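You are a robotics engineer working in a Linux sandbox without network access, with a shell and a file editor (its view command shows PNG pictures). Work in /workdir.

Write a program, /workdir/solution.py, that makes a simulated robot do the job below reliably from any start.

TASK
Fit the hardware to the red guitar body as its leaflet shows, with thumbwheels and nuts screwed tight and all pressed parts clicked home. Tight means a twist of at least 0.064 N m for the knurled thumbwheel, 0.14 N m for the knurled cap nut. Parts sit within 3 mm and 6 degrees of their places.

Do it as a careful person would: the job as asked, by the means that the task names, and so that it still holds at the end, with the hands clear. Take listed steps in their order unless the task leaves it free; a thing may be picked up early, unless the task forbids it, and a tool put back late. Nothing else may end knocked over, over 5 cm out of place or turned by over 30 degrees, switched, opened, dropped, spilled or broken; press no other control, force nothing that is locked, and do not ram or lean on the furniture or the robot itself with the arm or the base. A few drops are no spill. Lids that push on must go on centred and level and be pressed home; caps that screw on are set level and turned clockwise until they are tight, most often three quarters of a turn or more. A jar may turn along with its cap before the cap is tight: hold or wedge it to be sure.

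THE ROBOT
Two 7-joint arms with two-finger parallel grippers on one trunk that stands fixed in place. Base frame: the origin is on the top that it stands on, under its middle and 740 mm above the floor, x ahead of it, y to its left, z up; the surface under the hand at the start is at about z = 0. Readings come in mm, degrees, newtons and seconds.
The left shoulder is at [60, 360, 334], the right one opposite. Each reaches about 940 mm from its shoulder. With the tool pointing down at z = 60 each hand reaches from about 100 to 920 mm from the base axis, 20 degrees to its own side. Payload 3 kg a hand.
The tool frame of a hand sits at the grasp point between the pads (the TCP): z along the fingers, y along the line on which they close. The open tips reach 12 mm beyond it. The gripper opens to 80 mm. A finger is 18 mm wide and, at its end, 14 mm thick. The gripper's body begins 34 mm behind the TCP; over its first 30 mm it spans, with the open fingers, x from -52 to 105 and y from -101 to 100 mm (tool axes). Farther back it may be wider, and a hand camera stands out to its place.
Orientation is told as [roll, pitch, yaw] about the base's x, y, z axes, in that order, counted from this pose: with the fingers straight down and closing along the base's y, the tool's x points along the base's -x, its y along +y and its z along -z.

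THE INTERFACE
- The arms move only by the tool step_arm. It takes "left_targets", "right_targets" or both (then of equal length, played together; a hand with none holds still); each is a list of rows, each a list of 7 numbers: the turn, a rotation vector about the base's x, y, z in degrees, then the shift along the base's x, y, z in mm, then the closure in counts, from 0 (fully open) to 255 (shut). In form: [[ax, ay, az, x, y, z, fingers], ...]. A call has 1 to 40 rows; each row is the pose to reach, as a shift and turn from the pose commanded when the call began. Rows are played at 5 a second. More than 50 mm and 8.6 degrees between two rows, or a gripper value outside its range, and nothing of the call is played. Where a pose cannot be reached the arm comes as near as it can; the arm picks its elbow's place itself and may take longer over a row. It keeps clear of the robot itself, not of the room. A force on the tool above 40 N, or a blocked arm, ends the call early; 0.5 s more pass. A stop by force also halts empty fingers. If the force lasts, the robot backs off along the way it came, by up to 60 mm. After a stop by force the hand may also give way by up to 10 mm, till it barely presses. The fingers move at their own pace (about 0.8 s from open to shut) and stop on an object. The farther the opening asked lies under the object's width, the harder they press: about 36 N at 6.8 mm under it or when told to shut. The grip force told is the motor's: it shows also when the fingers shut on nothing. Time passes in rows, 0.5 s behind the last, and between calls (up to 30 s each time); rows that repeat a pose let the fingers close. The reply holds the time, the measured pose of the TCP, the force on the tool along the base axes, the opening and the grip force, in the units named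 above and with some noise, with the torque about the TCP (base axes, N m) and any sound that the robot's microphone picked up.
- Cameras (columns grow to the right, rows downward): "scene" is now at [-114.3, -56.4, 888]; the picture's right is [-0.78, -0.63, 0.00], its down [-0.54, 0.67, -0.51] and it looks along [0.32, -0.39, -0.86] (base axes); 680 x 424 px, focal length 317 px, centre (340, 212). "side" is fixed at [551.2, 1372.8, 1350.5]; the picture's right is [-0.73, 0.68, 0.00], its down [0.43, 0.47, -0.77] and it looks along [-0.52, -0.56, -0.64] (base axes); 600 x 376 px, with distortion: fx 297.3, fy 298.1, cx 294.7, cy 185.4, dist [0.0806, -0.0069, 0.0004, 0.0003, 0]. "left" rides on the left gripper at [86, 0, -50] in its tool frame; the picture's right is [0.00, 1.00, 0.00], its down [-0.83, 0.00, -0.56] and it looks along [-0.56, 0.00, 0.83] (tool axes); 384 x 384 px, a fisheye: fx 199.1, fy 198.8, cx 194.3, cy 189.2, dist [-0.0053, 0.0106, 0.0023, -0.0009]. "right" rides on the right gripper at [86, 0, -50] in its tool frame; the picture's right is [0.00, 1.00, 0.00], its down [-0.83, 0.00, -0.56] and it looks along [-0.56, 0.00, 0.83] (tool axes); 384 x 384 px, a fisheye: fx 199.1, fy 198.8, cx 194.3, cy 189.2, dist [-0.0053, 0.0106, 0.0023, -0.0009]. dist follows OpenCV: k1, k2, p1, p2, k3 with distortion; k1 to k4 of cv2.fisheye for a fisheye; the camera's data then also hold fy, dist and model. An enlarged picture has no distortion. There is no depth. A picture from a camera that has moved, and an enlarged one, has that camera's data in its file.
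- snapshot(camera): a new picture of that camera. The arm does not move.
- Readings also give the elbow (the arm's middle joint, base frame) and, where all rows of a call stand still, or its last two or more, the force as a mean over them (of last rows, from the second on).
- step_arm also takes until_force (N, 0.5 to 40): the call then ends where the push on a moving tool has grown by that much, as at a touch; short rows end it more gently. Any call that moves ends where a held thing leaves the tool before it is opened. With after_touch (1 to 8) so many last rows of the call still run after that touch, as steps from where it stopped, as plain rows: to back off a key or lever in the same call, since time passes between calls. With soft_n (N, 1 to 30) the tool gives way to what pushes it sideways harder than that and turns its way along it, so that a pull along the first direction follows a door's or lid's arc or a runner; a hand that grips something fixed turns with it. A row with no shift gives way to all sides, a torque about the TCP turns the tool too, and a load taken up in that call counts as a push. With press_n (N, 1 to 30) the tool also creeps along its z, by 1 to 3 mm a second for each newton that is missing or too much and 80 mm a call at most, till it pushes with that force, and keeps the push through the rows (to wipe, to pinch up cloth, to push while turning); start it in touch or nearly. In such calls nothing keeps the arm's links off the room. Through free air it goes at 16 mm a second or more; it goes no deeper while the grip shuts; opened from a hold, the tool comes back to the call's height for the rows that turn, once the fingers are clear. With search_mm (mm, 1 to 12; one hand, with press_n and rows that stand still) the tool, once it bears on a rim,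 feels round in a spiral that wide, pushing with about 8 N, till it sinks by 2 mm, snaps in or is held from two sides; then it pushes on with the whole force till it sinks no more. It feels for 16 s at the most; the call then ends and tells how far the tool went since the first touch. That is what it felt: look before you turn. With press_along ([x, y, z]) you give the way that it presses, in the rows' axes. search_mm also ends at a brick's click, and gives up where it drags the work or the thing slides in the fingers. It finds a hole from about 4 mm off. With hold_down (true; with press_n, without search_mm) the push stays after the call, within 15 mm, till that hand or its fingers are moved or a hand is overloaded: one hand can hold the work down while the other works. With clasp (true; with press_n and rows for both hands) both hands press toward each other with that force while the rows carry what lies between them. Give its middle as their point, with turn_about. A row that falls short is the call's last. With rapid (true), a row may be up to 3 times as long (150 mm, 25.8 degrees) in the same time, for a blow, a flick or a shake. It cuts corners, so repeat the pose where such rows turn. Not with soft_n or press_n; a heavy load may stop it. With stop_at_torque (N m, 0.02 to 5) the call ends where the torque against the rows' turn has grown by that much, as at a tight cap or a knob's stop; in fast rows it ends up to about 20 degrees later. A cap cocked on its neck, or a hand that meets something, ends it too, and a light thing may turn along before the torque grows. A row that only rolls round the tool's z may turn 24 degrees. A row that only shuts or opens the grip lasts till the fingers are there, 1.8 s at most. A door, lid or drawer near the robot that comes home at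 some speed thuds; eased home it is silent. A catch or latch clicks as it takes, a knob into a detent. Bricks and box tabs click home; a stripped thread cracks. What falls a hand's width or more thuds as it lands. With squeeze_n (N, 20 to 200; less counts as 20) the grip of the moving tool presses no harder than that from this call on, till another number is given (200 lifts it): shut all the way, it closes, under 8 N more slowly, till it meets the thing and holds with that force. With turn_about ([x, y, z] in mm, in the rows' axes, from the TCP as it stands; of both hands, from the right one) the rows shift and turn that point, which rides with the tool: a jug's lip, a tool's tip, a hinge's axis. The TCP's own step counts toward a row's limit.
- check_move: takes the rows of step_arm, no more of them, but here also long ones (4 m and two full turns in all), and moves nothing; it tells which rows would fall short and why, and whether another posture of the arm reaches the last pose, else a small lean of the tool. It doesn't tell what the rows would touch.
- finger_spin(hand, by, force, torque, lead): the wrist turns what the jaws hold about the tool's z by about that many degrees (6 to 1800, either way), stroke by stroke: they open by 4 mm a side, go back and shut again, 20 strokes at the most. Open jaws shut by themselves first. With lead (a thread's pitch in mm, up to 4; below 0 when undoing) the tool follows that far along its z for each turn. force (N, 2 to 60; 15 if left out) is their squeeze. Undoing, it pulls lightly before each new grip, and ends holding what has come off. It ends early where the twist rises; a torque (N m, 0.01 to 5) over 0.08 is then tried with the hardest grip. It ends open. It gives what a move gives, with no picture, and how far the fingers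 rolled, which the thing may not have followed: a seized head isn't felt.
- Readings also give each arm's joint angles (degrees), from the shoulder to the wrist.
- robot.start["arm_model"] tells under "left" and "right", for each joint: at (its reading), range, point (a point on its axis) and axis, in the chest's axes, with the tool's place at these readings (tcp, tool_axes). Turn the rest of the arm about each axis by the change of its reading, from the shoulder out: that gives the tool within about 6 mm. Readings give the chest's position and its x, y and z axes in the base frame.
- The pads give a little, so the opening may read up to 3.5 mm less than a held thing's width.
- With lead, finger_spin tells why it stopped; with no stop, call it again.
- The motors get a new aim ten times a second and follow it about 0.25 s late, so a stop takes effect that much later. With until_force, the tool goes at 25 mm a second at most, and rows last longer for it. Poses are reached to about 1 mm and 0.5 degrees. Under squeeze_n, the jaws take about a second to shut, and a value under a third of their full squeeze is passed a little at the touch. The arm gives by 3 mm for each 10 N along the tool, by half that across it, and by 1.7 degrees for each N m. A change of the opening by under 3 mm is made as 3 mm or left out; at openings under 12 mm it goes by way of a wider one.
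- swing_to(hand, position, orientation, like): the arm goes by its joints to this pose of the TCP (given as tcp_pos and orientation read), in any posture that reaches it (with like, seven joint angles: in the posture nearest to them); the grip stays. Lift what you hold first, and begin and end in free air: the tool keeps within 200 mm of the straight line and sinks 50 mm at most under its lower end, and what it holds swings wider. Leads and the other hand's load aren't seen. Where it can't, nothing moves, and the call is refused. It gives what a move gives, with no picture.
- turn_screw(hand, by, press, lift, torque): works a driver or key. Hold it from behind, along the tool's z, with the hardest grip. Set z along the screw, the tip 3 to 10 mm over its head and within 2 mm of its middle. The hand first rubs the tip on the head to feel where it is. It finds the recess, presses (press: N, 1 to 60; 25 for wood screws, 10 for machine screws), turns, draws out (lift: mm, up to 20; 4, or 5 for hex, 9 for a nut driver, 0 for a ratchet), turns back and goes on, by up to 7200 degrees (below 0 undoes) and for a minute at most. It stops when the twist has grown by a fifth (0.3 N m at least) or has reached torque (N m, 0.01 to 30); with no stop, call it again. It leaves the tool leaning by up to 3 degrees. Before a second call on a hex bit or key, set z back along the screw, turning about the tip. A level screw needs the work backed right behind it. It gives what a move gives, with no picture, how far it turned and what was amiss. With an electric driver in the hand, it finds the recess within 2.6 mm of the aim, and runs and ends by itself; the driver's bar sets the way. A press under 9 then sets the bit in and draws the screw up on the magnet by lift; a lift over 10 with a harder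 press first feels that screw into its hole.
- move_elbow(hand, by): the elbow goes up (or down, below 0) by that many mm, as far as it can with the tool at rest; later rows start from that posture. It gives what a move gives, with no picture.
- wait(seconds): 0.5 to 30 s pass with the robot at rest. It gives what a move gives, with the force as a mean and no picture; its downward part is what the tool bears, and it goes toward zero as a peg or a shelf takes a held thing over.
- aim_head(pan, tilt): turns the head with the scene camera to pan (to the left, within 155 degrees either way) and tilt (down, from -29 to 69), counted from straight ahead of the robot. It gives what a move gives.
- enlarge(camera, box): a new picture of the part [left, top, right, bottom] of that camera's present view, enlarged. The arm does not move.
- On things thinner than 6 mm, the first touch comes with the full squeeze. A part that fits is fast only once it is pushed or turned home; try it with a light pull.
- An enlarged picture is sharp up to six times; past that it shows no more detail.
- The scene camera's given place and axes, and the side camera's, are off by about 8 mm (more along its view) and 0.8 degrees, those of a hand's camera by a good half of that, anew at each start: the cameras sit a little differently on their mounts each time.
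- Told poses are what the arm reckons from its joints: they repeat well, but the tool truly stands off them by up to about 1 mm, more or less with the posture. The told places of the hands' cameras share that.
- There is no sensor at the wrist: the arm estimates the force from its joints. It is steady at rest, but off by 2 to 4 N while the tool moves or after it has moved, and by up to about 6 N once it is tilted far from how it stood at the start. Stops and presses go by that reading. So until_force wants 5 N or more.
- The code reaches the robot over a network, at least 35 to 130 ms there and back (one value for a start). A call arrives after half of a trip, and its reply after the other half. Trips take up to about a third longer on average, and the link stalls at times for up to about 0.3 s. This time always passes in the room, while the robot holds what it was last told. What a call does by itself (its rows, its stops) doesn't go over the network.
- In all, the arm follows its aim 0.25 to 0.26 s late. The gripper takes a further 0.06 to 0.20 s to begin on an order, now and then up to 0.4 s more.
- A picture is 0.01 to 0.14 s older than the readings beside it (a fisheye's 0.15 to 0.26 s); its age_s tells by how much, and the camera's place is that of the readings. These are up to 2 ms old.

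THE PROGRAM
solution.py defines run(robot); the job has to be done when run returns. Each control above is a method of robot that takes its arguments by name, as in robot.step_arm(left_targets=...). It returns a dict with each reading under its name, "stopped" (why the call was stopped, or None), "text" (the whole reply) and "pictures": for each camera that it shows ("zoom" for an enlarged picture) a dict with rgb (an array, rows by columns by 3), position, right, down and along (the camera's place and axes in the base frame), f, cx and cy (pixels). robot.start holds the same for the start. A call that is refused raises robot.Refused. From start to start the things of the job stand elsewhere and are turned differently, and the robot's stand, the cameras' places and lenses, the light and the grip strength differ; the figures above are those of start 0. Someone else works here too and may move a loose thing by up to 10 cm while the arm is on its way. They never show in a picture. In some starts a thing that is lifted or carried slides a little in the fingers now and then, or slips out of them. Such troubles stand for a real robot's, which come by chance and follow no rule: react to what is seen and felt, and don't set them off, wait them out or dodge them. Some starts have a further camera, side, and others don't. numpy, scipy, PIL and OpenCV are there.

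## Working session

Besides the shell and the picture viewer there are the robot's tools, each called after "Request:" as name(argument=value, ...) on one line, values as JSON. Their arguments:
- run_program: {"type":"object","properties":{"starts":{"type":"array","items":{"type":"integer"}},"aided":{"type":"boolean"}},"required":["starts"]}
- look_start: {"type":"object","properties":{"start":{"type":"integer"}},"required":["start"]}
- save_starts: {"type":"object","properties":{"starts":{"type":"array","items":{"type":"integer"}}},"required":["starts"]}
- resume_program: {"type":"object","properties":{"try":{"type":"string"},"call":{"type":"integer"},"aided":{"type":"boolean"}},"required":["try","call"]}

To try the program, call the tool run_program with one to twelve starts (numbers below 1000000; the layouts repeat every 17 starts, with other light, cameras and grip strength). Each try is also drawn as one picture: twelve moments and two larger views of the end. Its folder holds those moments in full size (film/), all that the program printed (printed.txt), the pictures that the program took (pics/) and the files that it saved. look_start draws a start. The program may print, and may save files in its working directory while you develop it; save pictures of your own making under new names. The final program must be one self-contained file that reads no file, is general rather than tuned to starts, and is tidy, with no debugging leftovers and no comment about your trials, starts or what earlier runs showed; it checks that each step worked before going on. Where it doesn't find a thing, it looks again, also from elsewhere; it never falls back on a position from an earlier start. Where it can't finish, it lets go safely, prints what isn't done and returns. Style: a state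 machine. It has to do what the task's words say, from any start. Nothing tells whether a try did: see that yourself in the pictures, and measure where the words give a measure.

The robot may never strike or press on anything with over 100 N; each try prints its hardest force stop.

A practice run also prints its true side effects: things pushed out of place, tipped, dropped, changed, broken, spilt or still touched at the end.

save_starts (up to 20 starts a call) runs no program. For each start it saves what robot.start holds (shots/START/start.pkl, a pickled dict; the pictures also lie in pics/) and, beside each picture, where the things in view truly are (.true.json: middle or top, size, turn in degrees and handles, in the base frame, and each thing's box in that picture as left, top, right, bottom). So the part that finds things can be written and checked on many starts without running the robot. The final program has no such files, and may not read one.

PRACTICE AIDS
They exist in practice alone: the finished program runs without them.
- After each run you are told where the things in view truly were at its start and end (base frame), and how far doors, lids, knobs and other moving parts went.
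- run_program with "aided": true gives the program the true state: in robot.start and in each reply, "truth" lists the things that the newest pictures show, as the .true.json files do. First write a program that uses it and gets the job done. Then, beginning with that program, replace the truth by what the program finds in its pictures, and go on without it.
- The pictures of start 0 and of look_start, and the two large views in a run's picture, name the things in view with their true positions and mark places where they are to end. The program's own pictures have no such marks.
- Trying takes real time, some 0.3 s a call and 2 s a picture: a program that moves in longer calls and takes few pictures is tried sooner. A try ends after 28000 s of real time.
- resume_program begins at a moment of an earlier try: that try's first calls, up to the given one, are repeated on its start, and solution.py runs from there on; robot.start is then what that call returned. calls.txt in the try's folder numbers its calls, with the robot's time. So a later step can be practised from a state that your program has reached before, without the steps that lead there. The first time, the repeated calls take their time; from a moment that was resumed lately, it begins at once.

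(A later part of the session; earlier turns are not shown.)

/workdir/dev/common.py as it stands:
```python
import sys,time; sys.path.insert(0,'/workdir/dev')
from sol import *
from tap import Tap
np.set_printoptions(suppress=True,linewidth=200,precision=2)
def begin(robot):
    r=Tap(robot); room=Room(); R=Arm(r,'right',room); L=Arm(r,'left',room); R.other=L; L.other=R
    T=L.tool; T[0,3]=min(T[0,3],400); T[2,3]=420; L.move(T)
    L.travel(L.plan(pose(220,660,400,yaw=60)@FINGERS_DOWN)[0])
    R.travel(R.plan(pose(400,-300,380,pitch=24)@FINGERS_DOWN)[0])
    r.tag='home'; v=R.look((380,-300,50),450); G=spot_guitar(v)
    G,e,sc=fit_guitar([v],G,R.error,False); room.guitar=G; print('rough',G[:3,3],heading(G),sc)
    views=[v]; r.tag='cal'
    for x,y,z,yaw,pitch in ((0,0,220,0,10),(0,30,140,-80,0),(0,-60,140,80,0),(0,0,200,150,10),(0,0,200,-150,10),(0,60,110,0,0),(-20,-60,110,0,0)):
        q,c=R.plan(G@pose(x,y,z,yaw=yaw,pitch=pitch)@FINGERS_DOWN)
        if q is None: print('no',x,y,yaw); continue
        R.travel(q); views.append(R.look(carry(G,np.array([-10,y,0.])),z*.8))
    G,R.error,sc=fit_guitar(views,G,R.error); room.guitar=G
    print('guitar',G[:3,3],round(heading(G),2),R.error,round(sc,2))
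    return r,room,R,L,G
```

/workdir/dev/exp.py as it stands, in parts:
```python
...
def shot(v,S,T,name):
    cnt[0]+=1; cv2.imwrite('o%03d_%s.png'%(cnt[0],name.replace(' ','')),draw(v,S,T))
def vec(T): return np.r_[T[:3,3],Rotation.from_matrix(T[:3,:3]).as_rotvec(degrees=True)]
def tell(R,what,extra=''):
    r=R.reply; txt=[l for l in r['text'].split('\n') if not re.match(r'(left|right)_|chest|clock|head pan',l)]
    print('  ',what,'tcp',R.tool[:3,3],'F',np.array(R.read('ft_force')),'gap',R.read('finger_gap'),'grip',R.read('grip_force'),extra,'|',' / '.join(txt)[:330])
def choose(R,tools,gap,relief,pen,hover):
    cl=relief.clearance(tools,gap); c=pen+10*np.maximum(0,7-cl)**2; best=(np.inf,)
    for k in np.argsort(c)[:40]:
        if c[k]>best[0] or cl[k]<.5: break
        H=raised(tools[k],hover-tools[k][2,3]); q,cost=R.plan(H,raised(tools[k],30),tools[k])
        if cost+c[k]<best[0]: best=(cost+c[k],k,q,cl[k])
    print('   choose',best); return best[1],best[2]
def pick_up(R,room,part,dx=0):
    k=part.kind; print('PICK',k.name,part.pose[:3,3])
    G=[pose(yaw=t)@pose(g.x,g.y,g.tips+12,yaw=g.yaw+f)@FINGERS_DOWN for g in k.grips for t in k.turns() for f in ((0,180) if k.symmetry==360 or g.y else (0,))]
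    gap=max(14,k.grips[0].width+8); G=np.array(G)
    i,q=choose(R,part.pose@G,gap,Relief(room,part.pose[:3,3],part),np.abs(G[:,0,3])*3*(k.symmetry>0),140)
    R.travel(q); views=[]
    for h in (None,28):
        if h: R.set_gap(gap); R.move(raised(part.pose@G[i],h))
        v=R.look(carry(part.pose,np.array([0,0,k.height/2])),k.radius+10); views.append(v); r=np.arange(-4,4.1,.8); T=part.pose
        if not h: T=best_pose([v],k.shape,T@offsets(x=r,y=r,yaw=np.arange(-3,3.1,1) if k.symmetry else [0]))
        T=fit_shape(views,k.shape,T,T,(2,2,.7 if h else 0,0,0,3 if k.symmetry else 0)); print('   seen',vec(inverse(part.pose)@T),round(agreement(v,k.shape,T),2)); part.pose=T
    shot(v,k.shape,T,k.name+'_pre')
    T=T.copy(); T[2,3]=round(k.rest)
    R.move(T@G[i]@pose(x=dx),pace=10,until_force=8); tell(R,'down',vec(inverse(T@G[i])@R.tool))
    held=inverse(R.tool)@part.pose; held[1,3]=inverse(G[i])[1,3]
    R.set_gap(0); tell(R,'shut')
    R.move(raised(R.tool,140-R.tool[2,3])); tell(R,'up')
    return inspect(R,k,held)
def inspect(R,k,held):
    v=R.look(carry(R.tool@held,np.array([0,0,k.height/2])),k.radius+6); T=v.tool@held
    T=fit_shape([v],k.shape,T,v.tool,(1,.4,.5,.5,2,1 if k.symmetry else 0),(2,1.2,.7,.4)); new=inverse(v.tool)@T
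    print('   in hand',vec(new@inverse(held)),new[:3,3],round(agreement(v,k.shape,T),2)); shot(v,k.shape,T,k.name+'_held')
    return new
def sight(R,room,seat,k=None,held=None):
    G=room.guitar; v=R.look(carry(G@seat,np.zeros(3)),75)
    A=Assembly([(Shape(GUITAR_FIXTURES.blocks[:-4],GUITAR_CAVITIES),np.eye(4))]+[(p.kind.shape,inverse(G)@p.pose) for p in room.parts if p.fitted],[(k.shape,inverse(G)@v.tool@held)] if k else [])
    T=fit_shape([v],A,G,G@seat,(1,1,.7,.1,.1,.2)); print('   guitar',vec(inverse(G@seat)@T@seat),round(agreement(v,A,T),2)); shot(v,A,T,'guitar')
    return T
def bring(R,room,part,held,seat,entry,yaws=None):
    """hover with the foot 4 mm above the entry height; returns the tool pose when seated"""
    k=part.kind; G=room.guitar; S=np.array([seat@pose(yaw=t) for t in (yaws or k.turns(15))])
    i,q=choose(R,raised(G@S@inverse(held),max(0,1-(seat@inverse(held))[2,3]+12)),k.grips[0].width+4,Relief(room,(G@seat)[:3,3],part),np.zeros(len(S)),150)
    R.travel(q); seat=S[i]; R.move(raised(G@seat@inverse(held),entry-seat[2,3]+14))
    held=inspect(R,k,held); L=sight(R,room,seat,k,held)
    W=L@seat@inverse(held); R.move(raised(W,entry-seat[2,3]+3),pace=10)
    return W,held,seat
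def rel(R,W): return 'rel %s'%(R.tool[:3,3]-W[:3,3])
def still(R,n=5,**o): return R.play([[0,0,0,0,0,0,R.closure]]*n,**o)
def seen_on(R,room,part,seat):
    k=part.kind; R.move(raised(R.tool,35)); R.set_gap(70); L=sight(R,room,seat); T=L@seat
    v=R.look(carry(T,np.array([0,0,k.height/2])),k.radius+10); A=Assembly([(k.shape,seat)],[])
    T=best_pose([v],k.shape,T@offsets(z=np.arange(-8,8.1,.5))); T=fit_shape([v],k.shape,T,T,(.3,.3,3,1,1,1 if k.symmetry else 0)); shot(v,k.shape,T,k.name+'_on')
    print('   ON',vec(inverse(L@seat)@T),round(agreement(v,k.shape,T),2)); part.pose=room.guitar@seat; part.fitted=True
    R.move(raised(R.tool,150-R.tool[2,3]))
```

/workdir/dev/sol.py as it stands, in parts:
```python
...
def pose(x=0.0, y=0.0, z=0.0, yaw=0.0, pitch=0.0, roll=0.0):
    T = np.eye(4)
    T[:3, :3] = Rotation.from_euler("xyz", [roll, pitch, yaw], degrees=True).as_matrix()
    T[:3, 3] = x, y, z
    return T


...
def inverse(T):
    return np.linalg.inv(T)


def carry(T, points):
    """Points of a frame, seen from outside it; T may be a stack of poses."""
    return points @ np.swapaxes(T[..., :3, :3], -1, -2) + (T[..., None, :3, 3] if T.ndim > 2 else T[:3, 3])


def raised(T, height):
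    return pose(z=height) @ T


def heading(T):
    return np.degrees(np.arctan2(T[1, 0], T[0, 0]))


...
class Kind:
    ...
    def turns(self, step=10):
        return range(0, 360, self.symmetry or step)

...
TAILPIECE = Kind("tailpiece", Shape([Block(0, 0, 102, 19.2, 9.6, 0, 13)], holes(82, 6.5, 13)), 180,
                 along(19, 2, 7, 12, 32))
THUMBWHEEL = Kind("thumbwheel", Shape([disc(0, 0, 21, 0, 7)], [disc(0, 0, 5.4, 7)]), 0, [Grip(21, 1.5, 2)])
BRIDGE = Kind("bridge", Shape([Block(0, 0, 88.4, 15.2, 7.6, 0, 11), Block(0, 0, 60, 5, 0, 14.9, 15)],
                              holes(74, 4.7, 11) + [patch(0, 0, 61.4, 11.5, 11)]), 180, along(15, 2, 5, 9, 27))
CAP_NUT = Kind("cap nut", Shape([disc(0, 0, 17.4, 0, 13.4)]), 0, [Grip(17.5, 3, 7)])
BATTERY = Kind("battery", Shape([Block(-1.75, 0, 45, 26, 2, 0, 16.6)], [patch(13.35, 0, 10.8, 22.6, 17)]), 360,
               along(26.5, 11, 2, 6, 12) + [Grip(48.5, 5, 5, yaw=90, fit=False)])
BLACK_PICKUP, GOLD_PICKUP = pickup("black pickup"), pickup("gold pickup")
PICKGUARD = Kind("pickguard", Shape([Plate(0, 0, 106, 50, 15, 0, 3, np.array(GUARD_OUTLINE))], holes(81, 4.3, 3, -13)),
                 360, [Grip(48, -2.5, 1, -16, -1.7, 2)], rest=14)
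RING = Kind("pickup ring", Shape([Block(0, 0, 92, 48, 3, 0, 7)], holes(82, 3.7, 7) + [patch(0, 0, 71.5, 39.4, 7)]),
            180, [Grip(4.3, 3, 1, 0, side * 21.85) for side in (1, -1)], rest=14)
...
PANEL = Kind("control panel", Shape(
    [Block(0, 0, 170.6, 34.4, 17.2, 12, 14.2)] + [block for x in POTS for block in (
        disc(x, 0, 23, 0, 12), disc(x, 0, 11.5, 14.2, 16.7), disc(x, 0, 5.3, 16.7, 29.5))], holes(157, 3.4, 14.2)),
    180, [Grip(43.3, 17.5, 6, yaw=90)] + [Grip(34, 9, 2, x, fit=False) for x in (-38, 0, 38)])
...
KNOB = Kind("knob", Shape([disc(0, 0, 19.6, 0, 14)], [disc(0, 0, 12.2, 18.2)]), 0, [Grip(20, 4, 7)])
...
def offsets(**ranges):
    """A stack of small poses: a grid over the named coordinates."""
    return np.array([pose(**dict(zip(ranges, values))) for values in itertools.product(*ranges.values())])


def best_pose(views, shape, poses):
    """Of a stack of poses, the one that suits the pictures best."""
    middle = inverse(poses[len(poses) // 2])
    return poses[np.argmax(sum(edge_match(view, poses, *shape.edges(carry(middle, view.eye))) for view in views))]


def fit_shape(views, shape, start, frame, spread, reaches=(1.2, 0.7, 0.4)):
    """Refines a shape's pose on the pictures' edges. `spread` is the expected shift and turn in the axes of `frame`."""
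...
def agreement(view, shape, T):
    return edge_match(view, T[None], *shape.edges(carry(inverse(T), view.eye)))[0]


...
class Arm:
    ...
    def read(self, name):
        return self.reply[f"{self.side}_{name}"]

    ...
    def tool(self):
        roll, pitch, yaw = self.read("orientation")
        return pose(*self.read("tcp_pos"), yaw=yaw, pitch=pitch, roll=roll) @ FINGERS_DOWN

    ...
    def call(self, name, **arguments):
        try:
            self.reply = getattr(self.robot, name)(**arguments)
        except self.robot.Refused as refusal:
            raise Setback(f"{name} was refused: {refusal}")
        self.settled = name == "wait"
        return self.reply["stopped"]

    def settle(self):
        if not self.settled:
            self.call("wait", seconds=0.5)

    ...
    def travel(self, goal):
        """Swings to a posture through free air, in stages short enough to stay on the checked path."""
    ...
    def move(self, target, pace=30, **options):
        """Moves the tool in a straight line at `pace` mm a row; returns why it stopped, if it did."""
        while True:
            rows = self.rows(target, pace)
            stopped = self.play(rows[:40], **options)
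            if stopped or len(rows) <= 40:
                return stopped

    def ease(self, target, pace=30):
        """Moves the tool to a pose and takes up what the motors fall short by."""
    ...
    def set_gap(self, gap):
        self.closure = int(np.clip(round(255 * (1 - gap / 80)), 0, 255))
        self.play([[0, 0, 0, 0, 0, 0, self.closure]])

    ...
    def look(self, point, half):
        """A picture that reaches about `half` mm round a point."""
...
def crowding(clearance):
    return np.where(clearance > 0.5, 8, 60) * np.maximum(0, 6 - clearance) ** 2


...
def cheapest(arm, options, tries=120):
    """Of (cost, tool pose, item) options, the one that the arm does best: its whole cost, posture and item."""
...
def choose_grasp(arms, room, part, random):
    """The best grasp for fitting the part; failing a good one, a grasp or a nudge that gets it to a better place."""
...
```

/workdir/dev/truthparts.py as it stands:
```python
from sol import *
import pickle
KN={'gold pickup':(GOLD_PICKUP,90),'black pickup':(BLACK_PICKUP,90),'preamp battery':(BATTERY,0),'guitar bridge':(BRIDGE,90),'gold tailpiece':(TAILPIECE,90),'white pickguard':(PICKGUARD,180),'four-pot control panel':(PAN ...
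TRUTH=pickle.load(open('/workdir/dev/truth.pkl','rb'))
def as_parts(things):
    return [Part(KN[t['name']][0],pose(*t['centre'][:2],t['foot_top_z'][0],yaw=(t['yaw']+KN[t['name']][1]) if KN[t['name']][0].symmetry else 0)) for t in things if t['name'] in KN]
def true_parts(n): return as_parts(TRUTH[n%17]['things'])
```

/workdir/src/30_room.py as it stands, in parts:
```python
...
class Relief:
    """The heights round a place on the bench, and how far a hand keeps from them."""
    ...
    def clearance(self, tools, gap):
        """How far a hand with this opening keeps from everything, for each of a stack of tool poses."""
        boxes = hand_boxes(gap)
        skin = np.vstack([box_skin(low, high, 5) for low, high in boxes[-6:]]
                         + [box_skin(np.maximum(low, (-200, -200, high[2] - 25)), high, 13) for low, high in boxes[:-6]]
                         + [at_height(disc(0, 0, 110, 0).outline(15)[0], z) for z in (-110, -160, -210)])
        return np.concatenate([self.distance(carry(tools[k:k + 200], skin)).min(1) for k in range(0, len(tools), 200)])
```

```bash
cd /workdir
python3 - <<'E'
s=open('/workdir/dev/exp.py').read()
a=s.index('def choose('); b=s.index('def inspect(')
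s=s[:a]+'''def pick_up(R,room,part,dx=0):
    k=part.kind; print('PICK',k.name,part.pose[:3,3])
    g=choose_grasp((R,R.other),room,part,R.random); assert g.square; print('   grasp',g.grip,round(g.cost))
    R.travel(g.posture); views=[]
    for h in (None,28):
        if h: R.set_gap(g.gap); R.move(raised(part.pose@g.tool,h))
        v=R.look(carry(part.pose,np.array([0,0,k.height/2])),k.radius+10); views.append(v); r=np.arange(-4,4.1,.8); T=part.pose
        if not h: T=best_pose([v],k.shape,T@offsets(x=r,y=r,yaw=np.arange(-3,3.1,1) if k.symmetry else [0]))
        T=fit_shape(views,k.shape,T,T,(2,2,.7 if h else 0,0,0,3 if k.symmetry else 0)); print('   seen',vec(inverse(part.pose)@T),round(agreement(v,k.shape,T),2)); part.pose=T
    shot(v,k.shape,T,k.name+'_pre')
    T=T.copy(); T[2,3]=round(k.rest)
    R.move(T@g.tool@pose(x=dx),pace=10,until_force=10); R.settle(); tell(R,'down',vec(inverse(T@g.tool)@R.tool))
    held=inverse(R.tool)@part.pose; off=inverse(g.tool)@inverse(held); 
    if k.symmetry: held=pose(yaw=heading(off))@held
    held[1,3]+=(inverse(g.tool)[1,3]-held[1,3]) if abs(g.tool[1,1])>.5 or not k.symmetry else -held[1,3]
    R.set_gap(0); tell(R,'shut')
    R.move(raised(R.tool,140-R.tool[2,3])); tell(R,'up')
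    return inspect(R,k,held),g
'''+s[b:]
a=s.index('def bring('); b=s.index('def rel(')
s=s[:a]+'''def bring(R,room,part,held,g,seat,entry):
    k=part.kind; G=room.guitar; S=[seat@pose(yaw=t) for t in k.turns(15)]
    tools=np.array([G@s@inverse(held) for s in S]); tools[:,2,3]=np.maximum(tools[:,2,3],50+13.5)
    cl=Relief(room,(G@seat)[:3,3],part).clearance(tools,g.grip.width+4)
    c,q,i=cheapest(R,[(float(crowding(c)),T,i) for i,(c,T) in enumerate(zip(cl,tools))]); print('   seat',c,i,cl[i])
    R.travel(q); seat=S[i]; R.ease(raised(G@seat@inverse(held),entry-seat[2,3]+12))
    held=inspect(R,k,held); L=sight(R,room,seat,k,held)
    W=L@seat@inverse(held); R.ease(raised(W,entry-seat[2,3]+3),pace=10)
    return W,held,seat
'''+s[b:]
open('/workdir/dev/exp.py','w').write(s)
E
cat > solution.py <<'E'
import sys,traceback; sys.path.insert(0,'/workdir/dev')
from exp import *
def run(robot):
    so=sys.stdout; sys.stdout=open('log.txt','w',buffering=1)
    try: go(robot)
    except Exception: traceback.print_exc(file=sys.stdout)
    sys.stdout=so
def go(robot):
    r,room,R,L,G=begin(robot); room.parts=true_parts(N)
    def get(k): return min([p for p in room.parts if p.kind is k and not p.fitted],key=lambda p:(lambda g:g.cost if g else 1e9)(choose_grasp((R,L),room,p,R.random)))
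    def fit(k,seat,entry,mode,dx=0,spots=((0,0),)):
        p=get(k); held,g=pick_up(R,room,p,dx); W,held,seat=bring(R,room,p,held,g,seat,entry)
        low=max(-3,50.7+12-W[2,3])
        R.move(raised(W,low),pace=1.5,until_force=9); tell(R,'in',rel(R,W))
        if R.tool[2,3]-W[2,3]>entry-seat[2,3]-2.5:
            still(R,press_n=12,search_mm=4); tell(R,'search',rel(R,W))
        if mode=='press':
            for f in (10,20): still(R,8,press_n=f); tell(R,'press%d'%f,rel(R,W))
        if mode=='screw':
            for j in range(3):
                R.call('finger_spin',hand='right',by=1080,lead=1.0,torque=.09 if k is THUMBWHEEL else .18,force=30); tell(R,'spin',rel(R,W)); print(R.read('orientation'),R.read('wrist_torque'),R.reply['clock'])
                R.closure=int(255*(1-R.read('finger_gap')/80))
        else: R.set_gap(max(12.5,g.grip.width+4)); tell(R,'open')
        if mode=='push':
            R.move(raised(R.tool,20)); R.set_gap(0)
            for x,y in spots:
                P=W.copy(); P[:3,3]=carry(W@held,np.array([x,y,(14.2 if k is PANEL else k.height)+12])); R.move(raised(P,max(10,R.tool[2,3]-P[2,3]))); R.move(raised(P,7))
                R.move(raised(P,-4),pace=1.5,until_force=9); tell(R,'touch',rel(R,P))
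                for f in (15,30): still(R,8,press_n=f); tell(R,'push%d'%f,rel(R,P))
                R.move(raised(R.tool,28))
        seen_on(R,room,p,seat)
    if N%17==7:
        fit(TAILPIECE,pose(0,-90),23.3,'press'); fit(CAP_NUT,pose(41,-90,13),23.3,'screw'); fit(CAP_NUT,pose(-41,-90,13),23.3,'screw',1.5)
    if N%17==15:
        fit(THUMBWHEEL,pose(37,-44,3.2),21,'screw'); fit(BRIDGE,pose(0,-44,10.2),21,'press')
    if N%17==13:
        fit(BATTERY,pose(-78,78,-14,yaw=-90),0,'push'); fit(PICKGUARD,pose(-78.3,79.4,5,yaw=90.55),10,'push',spots=((0,-13),))
    if N%17==9:
        fit(BLACK_PICKUP,pose(0,0,-12),0,'push'); fit(GOLD_PICKUP,pose(0,88,-12),0,'push'); fit(RING,pose(0,0,0),8.6,'push',spots=((0,33),(0,-33)))
    if N%17==5:
        fit(PANEL,pose(-92,-66,-12,yaw=90),0,'push'); fit(KNOB,pose(-92,-47,4.7),17.5,'press'); fit(KNOB,pose(-92,-85,4.7),17.5,'press',1.5)
    if N%17==3:
        fit(THUMBWHEEL,pose(-37,-44,3.2),21,'screw',1.5); fit(TAILPIECE,pose(0,-90),23.3,'press'); fit(CAP_NUT,pose(41,-90,13),23.3,'screw')
E
python3 - <<'E'
import sys; sys.path.insert(0,'/workdir/dev')
from truthparts import *
for n in (7,15,13,9,5,3): print(n,[(p.kind.name.split()[-1],p.pose[:2,3].round().tolist()) for p in true_parts(n) if p.kind in (THUMBWHEEL,CAP_NUT,PANEL)])
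E
```

```text
7 [('panel', [315.0, -748.0]), ('thumbwheel', [184.0, -776.0]), ('nut', [635.0, 2.0]), ('nut', [509.0, -165.0])]
15 [('panel', [320.0, -760.0]), ('thumbwheel', [540.0, -745.0]), ('nut', [504.0, -177.0]), ('thumbwheel', [403.0, -812.0])]
13 [('panel', [215.0, -874.0]), ('thumbwheel', [76.0, -685.0])]
9 [('panel', [283.0, -762.0]), ('thumbwheel', [231.0, -310.0])]
5 [('panel', [298.0, -666.0]), ('thumbwheel', [521.0, -536.0])]
3 [('panel', [320.0, -760.0]), ('thumbwheel', [408.0, -629.0]), ('nut', [437.0, -179.0]), ('nut', [572.0, 1.0]), ('thumbwheel', [501.0, -565.0])]
```

Request:
run_program(starts=[7,15,13,9,5,3])

```text
start 7: the program ran to its end; ended at 309 s after 124 calls; force stops 0; side effects: none; picture: runs/018_start7/film.png
truly, at the start (base frame, mm): gold pickup middle [192.0, 50.0, 10.0], turned -114.0 degrees; black pickup middle [166.0, -208.0, 10.0], turned -50.0 degrees; preamp battery middle [306.0, -136.0, 9.0], turned 23.0 degrees; guitar bridge middle [197.0, -422.0, 8.0], turned -22.0 degrees; gold tailpiece middle [126.0, -620.0, 7.0], turned -163.0 degrees; cream pickup ring middle [446.0, 28.0, 18.0], turned -110.0 degrees; cream pickup ring middle [417.0, -51.0, 18.0], turned -110.0 degrees; white pickguard middle [523.0, -42.0, 16.0], turned -110.0 degrees; four-pot control panel middle [315.0, -748.0, 15.0], turned 3.0 degrees; black control knob middle [327.0, -582.0, 9.0], turned -94.0 degrees; black control knob middle [463.0, -575.0, 9.0], turned 75.0 degrees; toggle switch middle [678.0, -762.0, 19.0], turned 127.0 degrees; gold output jack middle [367.0, -644.0, 13.0], turned -80.0 degrees; knurled thumbwheel middle [184.0, -776.0, 4.0], turned -46.0 degrees; knurled cap nut middle [635.0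, 2.0, 8.0], turned 4.0 degrees; knurled cap nut middle [509.0, -165.0, 8.0], turned 38.0 degrees
truly, at the end (base frame, mm): gold pickup middle [192.0, 50.0, 10.0], turned -114.0 degrees; black pickup middle [166.0, -208.0, 10.0], turned -50.0 degrees; preamp battery middle [306.0, -136.0, 9.0], turned 23.0 degrees; guitar bridge middle [197.0, -422.0, 8.0], turned -22.0 degrees; gold tailpiece middle [381.0, -486.0, 57.0], turned 90.0 degrees; cream pickup ring middle [446.0, 28.0, 18.0], turned -110.0 degrees; cream pickup ring middle [417.0, -51.0, 18.0], turned -110.0 degrees; white pickguard middle [523.0, -42.0, 16.0], turned -110.0 degrees; four-pot control panel middle [315.0, -748.0, 15.0], turned 3.0 degrees; black control knob middle [575.0, -690.0, 9.0], turned -67.0 degrees; black control knob middle [613.0, -736.0, 9.0], turned -123.0 degrees; toggle switch middle [678.0, -762.0, 19.0], turned 127.0 degrees; orange switch cap middle [465.0, -738.0, 31.0], turned -87.0 degrees; gold output jack middle [367.0, -644.0, 13.0], turned -80.0 degrees; knurled thumbwheel middle [184.0, -776.0, 4.0], turned -46.0 degrees; knurled cap nut middle [421.0, -487.0, 70.0], turned -11.0 degrees

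start 15: the program ran to its end; ended at 260 s after 119 calls; force stops 0; side effects: none; picture: runs/018_start15/film.png
truly, at the start (base frame, mm): gold pickup middle [221.0, 4.0, 10.0], turned -28.0 degrees; black pickup middle [165.0, -194.0, 10.0], turned -134.0 degrees; preamp battery middle [194.0, -324.0, 9.0], turned 125.0 degrees; guitar bridge middle [555.0, -659.0, 8.0], turned 0.0 degrees; gold tailpiece middle [61.0, -586.0, 7.0], turned -81.0 degrees; cream pickup ring middle [387.0, 1.0, 18.0], turned -72.0 degrees; cream pickup ring middle [412.0, -79.0, 18.0], turned -72.0 degrees; white pickguard middle [490.0, -8.0, 16.0], turned -72.0 degrees; four-pot control panel middle [320.0, -760.0, 15.0], turned 0.0 degrees; black control knob middle [270.0, -570.0, 9.0], turned -73.0 degrees; black control knob middle [502.0, -563.0, 9.0], turned -22.0 degrees; toggle switch middle [370.0, -644.0, 19.0], turned -22.0 degrees; gold output jack middle [694.0, -738.0, 13.0], turned -94.0 degrees; knurled thumbwheel middle [540.0, -745.0, 4.0], turned -11.0 degrees; knurled cap nut middle [504.0, -177.0, 8.0], turned -144.0 degrees; knurled thumbwheel middle [403.0, -812.0, 4.0], turned 104.0 degrees
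truly, at the end (base frame, mm): gold pickup middle [221.0, 4.0, 10.0], turned -28.0 degrees; black pickup middle [165.0, -194.0, 10.0], turned -134.0 degrees; preamp battery middle [194.0, -324.0, 9.0], turned 125.0 degrees; guitar bridge middle [380.0, -441.0, 65.0], turned 90.0 degrees; gold tailpiece middle [61.0, -586.0, 7.0], turned -81.0 degrees; cream pickup ring middle [387.0, 1.0, 18.0], turned -72.0 degrees; cream pickup ring middle [412.0, -79.0, 18.0], turned -72.0 degrees; white pickguard middle [490.0, -8.0, 16.0], turned -72.0 degrees; four-pot control panel middle [320.0, -760.0, 15.0], turned 0.0 degrees; black control knob middle [502.0, -563.0, 9.0], turned -22.0 degrees; toggle switch middle [370.0, -644.0, 19.0], turned -22.0 degrees; orange switch cap middle [457.0, -755.0, 31.0], turned -90.0 degrees; knurled thumbwheel middle [417.0, -441.0, 57.0], turned -23.0 degrees; knurled cap nut middle [504.0, -177.0, 8.0], turned -144.0 degrees; knurled thumbwheel middle [403.0, -812.0, 4.0], turned 104.0 degrees; knurled cap nut middle [588.0, -66.0, 8.0], turned 147.0 degrees

start 13: the program ran to its end; ended at 66 s after 47 calls; force stops 0; side effects: gb battery is still touched; picture: runs/018_start13/film.png
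truly, at the start (base frame, mm): gold pickup middle [266.0, -86.0, 10.0], turned 67.0 degrees; black pickup middle [226.0, -176.0, 10.0], turned -2.0 degrees; preamp battery middle [344.0, -276.0, 9.0], turned -51.0 degrees; guitar bridge middle [142.0, -544.0, 8.0], turned -34.0 degrees; gold tailpiece middle [197.0, -780.0, 7.0], turned -101.0 degrees; cream pickup ring middle [466.0, -86.0, 18.0], turned -83.0 degrees; cream pickup ring middle [477.0, -169.0, 18.0], turned -83.0 degrees; white pickguard middle [566.0, -114.0, 16.0], turned -83.0 degrees; four-pot control panel middle [215.0, -874.0, 15.0], turned 176.0 degrees; black control knob middle [301.0, -708.0, 9.0], turned -147.0 degrees; black control knob middle [614.0, -730.0, 9.0], turned -30.0 degrees; black control knob middle [562.0, -825.0, 9.0], turned -117.0 degrees; black control knob middle [410.0, -751.0, 9.0], turned -109.0 degrees; toggle switch middle [361.0, -723.0, 19.0], turned 101.0 degrees; gold output jack middle [623.0, -781.0, 13.0], turned 134.0 degrees; knurled thumbwheel middle [76.0, -685.0, 4.0], turned 123.0 degrees
truly, at the end (base frame, mm): gold pickup middle [266.0, -86.0, 10.0], turned 67.0 degrees; black pickup middle [226.0, -176.0, 10.0], turned -2.0 degrees; preamp battery middle [421.0, -393.0, 121.0], turned -69.0 degrees; guitar bridge middle [142.0, -544.0, 8.0], turned -34.0 degrees; gold tailpiece middle [197.0, -780.0, 7.0], turned -101.0 degrees; cream pickup ring middle [466.0, -86.0, 18.0], turned -83.0 degrees; cream pickup ring middle [477.0, -169.0, 18.0], turned -83.0 degrees; white pickguard middle [566.0, -114.0, 16.0], turned -83.0 degrees; four-pot control panel middle [215.0, -874.0, 15.0], turned 176.0 degrees; black control knob middle [562.0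, -825.0, 9.0], turned -117.0 degrees; knurled cap nut middle [433.0, -289.0, 8.0], turned -135.0 degrees; knurled cap nut middle [374.0, -52.0, 8.0], turned -148.0 degrees; guitar body leaflet middle [643.0, -475.0, 183.0], turned -90.0 degrees; ribbed parts board middle [516.0, -122.0, 7.0], turned -83.0 degrees; bass tuner middle [280.0, 673.0, 25.0], turned -90.0 degrees; bass tuner middle [280.0, 609.0, 25.0], turned -90.0 degrees

start 9: the program ran to its end; ended at 236 s after 193 calls; force stops 0; side effects: none; picture: runs/018_start9/film.png
truly, at the start (base frame, mm): gold pickup middle [188.0, 61.0, 10.0], turned -107.0 degrees; black pickup middle [98.0, -106.0, 10.0], turned -132.0 degrees; preamp battery middle [611.0, -16.0, 9.0], turned -142.0 degrees; guitar bridge middle [279.0, -632.0, 8.0], turned -95.0 degrees; gold tailpiece middle [285.0, -690.0, 7.0], turned -90.0 degrees; cream pickup ring middle [385.0, -8.0, 18.0], turned -90.0 degrees; cream pickup ring middle [385.0, -92.0, 18.0], turned -90.0 degrees; white pickguard middle [481.0, -48.0, 16.0], turned -90.0 degrees; four-pot control panel middle [283.0, -762.0, 15.0], turned 22.0 degrees; black control knob middle [147.0, -542.0, 9.0], turned 2.0 degrees; black control knob middle [581.0, -643.0, 9.0], turned 132.0 degrees; black control knob middle [541.0, -637.0, 9.0], turned -91.0 degrees; black control knob middle [511.0, -587.0, 9.0], turned 18.0 degrees; toggle switch middle [197.0, -584.0, 19.0], turned -97.0 degrees; gold output jack middle [507.0, -751.0, 13.0], turned 160.0 degrees; knurled thumbwheel middle [231.0, -310.0, 4.0], turned 169.0 degrees
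truly, at the end (base frame, mm): gold pickup middle [380.0, -309.0, 48.0], turned -90.0 degrees; black pickup middle [380.0, -397.0, 48.0], turned 90.0 degrees; preamp battery middle [611.0, -16.0, 9.0], turned -142.0 degrees; guitar bridge middle [279.0, -632.0, 8.0], turned -95.0 degrees; gold tailpiece middle [285.0, -690.0, 7.0], turned -90.0 degrees; cream pickup ring middle [385.0, -8.0, 18.0], turned -90.0 degrees; cream pickup ring middle [380.0, -397.0, 55.0], turned -90.0 degrees; white pickguard middle [481.0, -48.0, 16.0], turned -90.0 degrees; four-pot control panel middle [283.0, -762.0, 15.0], turned 22.0 degrees; black control knob middle [581.0, -643.0, 9.0], turned 132.0 degrees; black control knob middle [541.0, -637.0, 9.0], turned -91.0 degrees; black control knob middle [511.0, -587.0, 9.0], turned 18.0 degrees; toggle switch middle [197.0, -584.0, 19.0], turned -97.0 degrees; orange switch cap middle [420.0, -751.0, 31.0], turned -83.0 degrees; gold output jack middle [507.0, -751.0, 13.0], turned 160.0 degrees; knurled thumbwheel middle [231.0, -310.0, 4.0], turned 169.0 degrees

start 5: the program ran to its end; ended at 196 s after 154 calls; force stops 1, the hardest at 45 N; side effects: gb knob2 is still touched; picture: runs/018_start5/film.png
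truly, at the start (base frame, mm): gold pickup middle [153.0, 92.0, 10.0], turned -156.0 degrees; black pickup middle [403.0, 199.0, 10.0], turned -14.0 degrees; preamp battery middle [177.0, -64.0, 9.0], turned 112.0 degrees; guitar bridge middle [213.0, -434.0, 8.0], turned 180.0 degrees; gold tailpiece middle [186.0, -603.0, 7.0], turned 102.0 degrees; cream pickup ring middle [345.0, 48.0, 18.0], turned -99.0 degrees; cream pickup ring middle [332.0, -35.0, 18.0], turned -99.0 degrees; white pickguard middle [434.0, -7.0, 16.0], turned -99.0 degrees; four-pot control panel middle [298.0, -666.0, 15.0], turned 5.0 degrees; black control knob middle [505.0, -578.0, 9.0], turned 64.0 degrees; black control knob middle [255.0, -477.0, 9.0], turned -66.0 degrees; black control knob middle [346.0, -564.0, 9.0], turned -165.0 degrees; black control knob middle [313.0, -519.0, 9.0], turned -145.0 degrees; toggle switch middle [599.0, -600.0, 19.0], turned -151.0 degrees; gold output jack middle [537.0, -682.0, 13.0], turned -108.0 degrees; knurled thumbwheel middle [521.0, -536.0, 4.0], turned 100.0 degrees
truly, at the end (base frame, mm): gold pickup middle [153.0, 92.0, 10.0], turned -156.0 degrees; black pickup middle [403.0, 199.0, 10.0], turned -14.0 degrees; preamp battery middle [177.0, -64.0, 9.0], turned 112.0 degrees; guitar bridge middle [213.0, -434.0, 8.0], turned 180.0 degrees; gold tailpiece middle [186.0, -603.0, 7.0], turned 102.0 degrees; cream pickup ring middle [345.0, 48.0, 18.0], turned -99.0 degrees; cream pickup ring middle [332.0, -35.0, 18.0], turned -99.0 degrees; white pickguard middle [434.0, -7.0, 16.0], turned -99.0 degrees; four-pot control panel middle [507.0, -578.0, 31.0], turned 179.0 degrees; black control knob middle [501.0, -577.0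, 9.0], turned 64.0 degrees; black control knob middle [255.0, -477.0, 9.0], turned -66.0 degrees; black control knob middle [531.0, -436.0, 249.0], turned 15.0 degrees; black control knob middle [313.0, -519.0, 9.0], turned -145.0 degrees; toggle switch middle [599.0, -600.0, 19.0], turned -151.0 degrees; orange switch cap middle [449.0, -626.0, 31.0], turned -89.0 degrees; gold output jack middle [537.0, -682.0, 13.0], turned -108.0 degrees

start 3: the program ran to its end; ended at 363 s after 173 calls; force stops 3, the hardest at 55 N; side effects: none; picture: runs/018_start3/film.png
truly, at the start (base frame, mm): gold pickup middle [246.0, 20.0, 10.0], turned -166.0 degrees; black pickup middle [201.0, -203.0, 10.0], turned -35.0 degrees; preamp battery middle [184.0, -397.0, 9.0], turned -84.0 degrees; guitar bridge middle [266.0, -704.0, 8.0], turned -83.0 degrees; gold tailpiece middle [156.0, -602.0, 7.0], turned -12.0 degrees; cream pickup ring middle [363.0, 16.0, 18.0], turned -77.0 degrees; cream pickup ring middle [382.0, -66.0, 18.0], turned -77.0 degrees; white pickguard middle [466.0, -2.0, 16.0], turned -77.0 degrees; four-pot control panel middle [320.0, -760.0, 15.0], turned 0.0 degrees; black control knob middle [549.0, -700.0, 9.0], turned -26.0 degrees; black control knob middle [343.0, -806.0, 9.0], turned 12.0 degrees; toggle switch middle [532.0, -632.0, 19.0], turned 19.0 degrees; gold output jack middle [361.0, -605.0, 13.0], turned 59.0 degrees; knurled thumbwheel middle [408.0, -629.0, 4.0], turned -126.0 degrees; knurled cap nut middle [437.0, -179.0, 8.0], turned 83.0 degrees; knurled cap nut middle [572.0, 1.0, 8.0], turned 77.0 degrees
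truly, at the end (base frame, mm): gold pickup middle [246.0, 20.0, 10.0], turned -166.0 degrees; black pickup middle [201.0, -203.0, 10.0], turned -35.0 degrees; preamp battery middle [184.0, -397.0, 9.0], turned -84.0 degrees; guitar bridge middle [266.0, -704.0, 8.0], turned -83.0 degrees; gold tailpiece middle [381.0, -486.0, 57.0], turned -90.0 degrees; cream pickup ring middle [363.0, 16.0, 18.0], turned -77.0 degrees; cream pickup ring middle [382.0, -66.0, 18.0], turned -77.0 degrees; white pickguard middle [466.0, -2.0, 16.0], turned -77.0 degrees; four-pot control panel middle [320.0, -760.0, 15.0], turned 0.0 degrees; black control knob middle [549.0, -700.0, 9.0], turned -26.0 degrees; black control knob middle [626.0, -763.0, 9.0], turned -6.0 degrees; black control knob middle [592.0, -664.0, 9.0], turned 174.0 degrees; black control knob middle [343.0, -806.0, 9.0], turned 12.0 degrees; toggle switch middle [532.0, -632.0, 19.0], turned 19.0 degrees; orange switch cap middle [471.0, -774.0, 31.0], turned -84.0 degrees; gold output jack middle [361.0, -605.0, 13.0], turned 59.0 degrees
```

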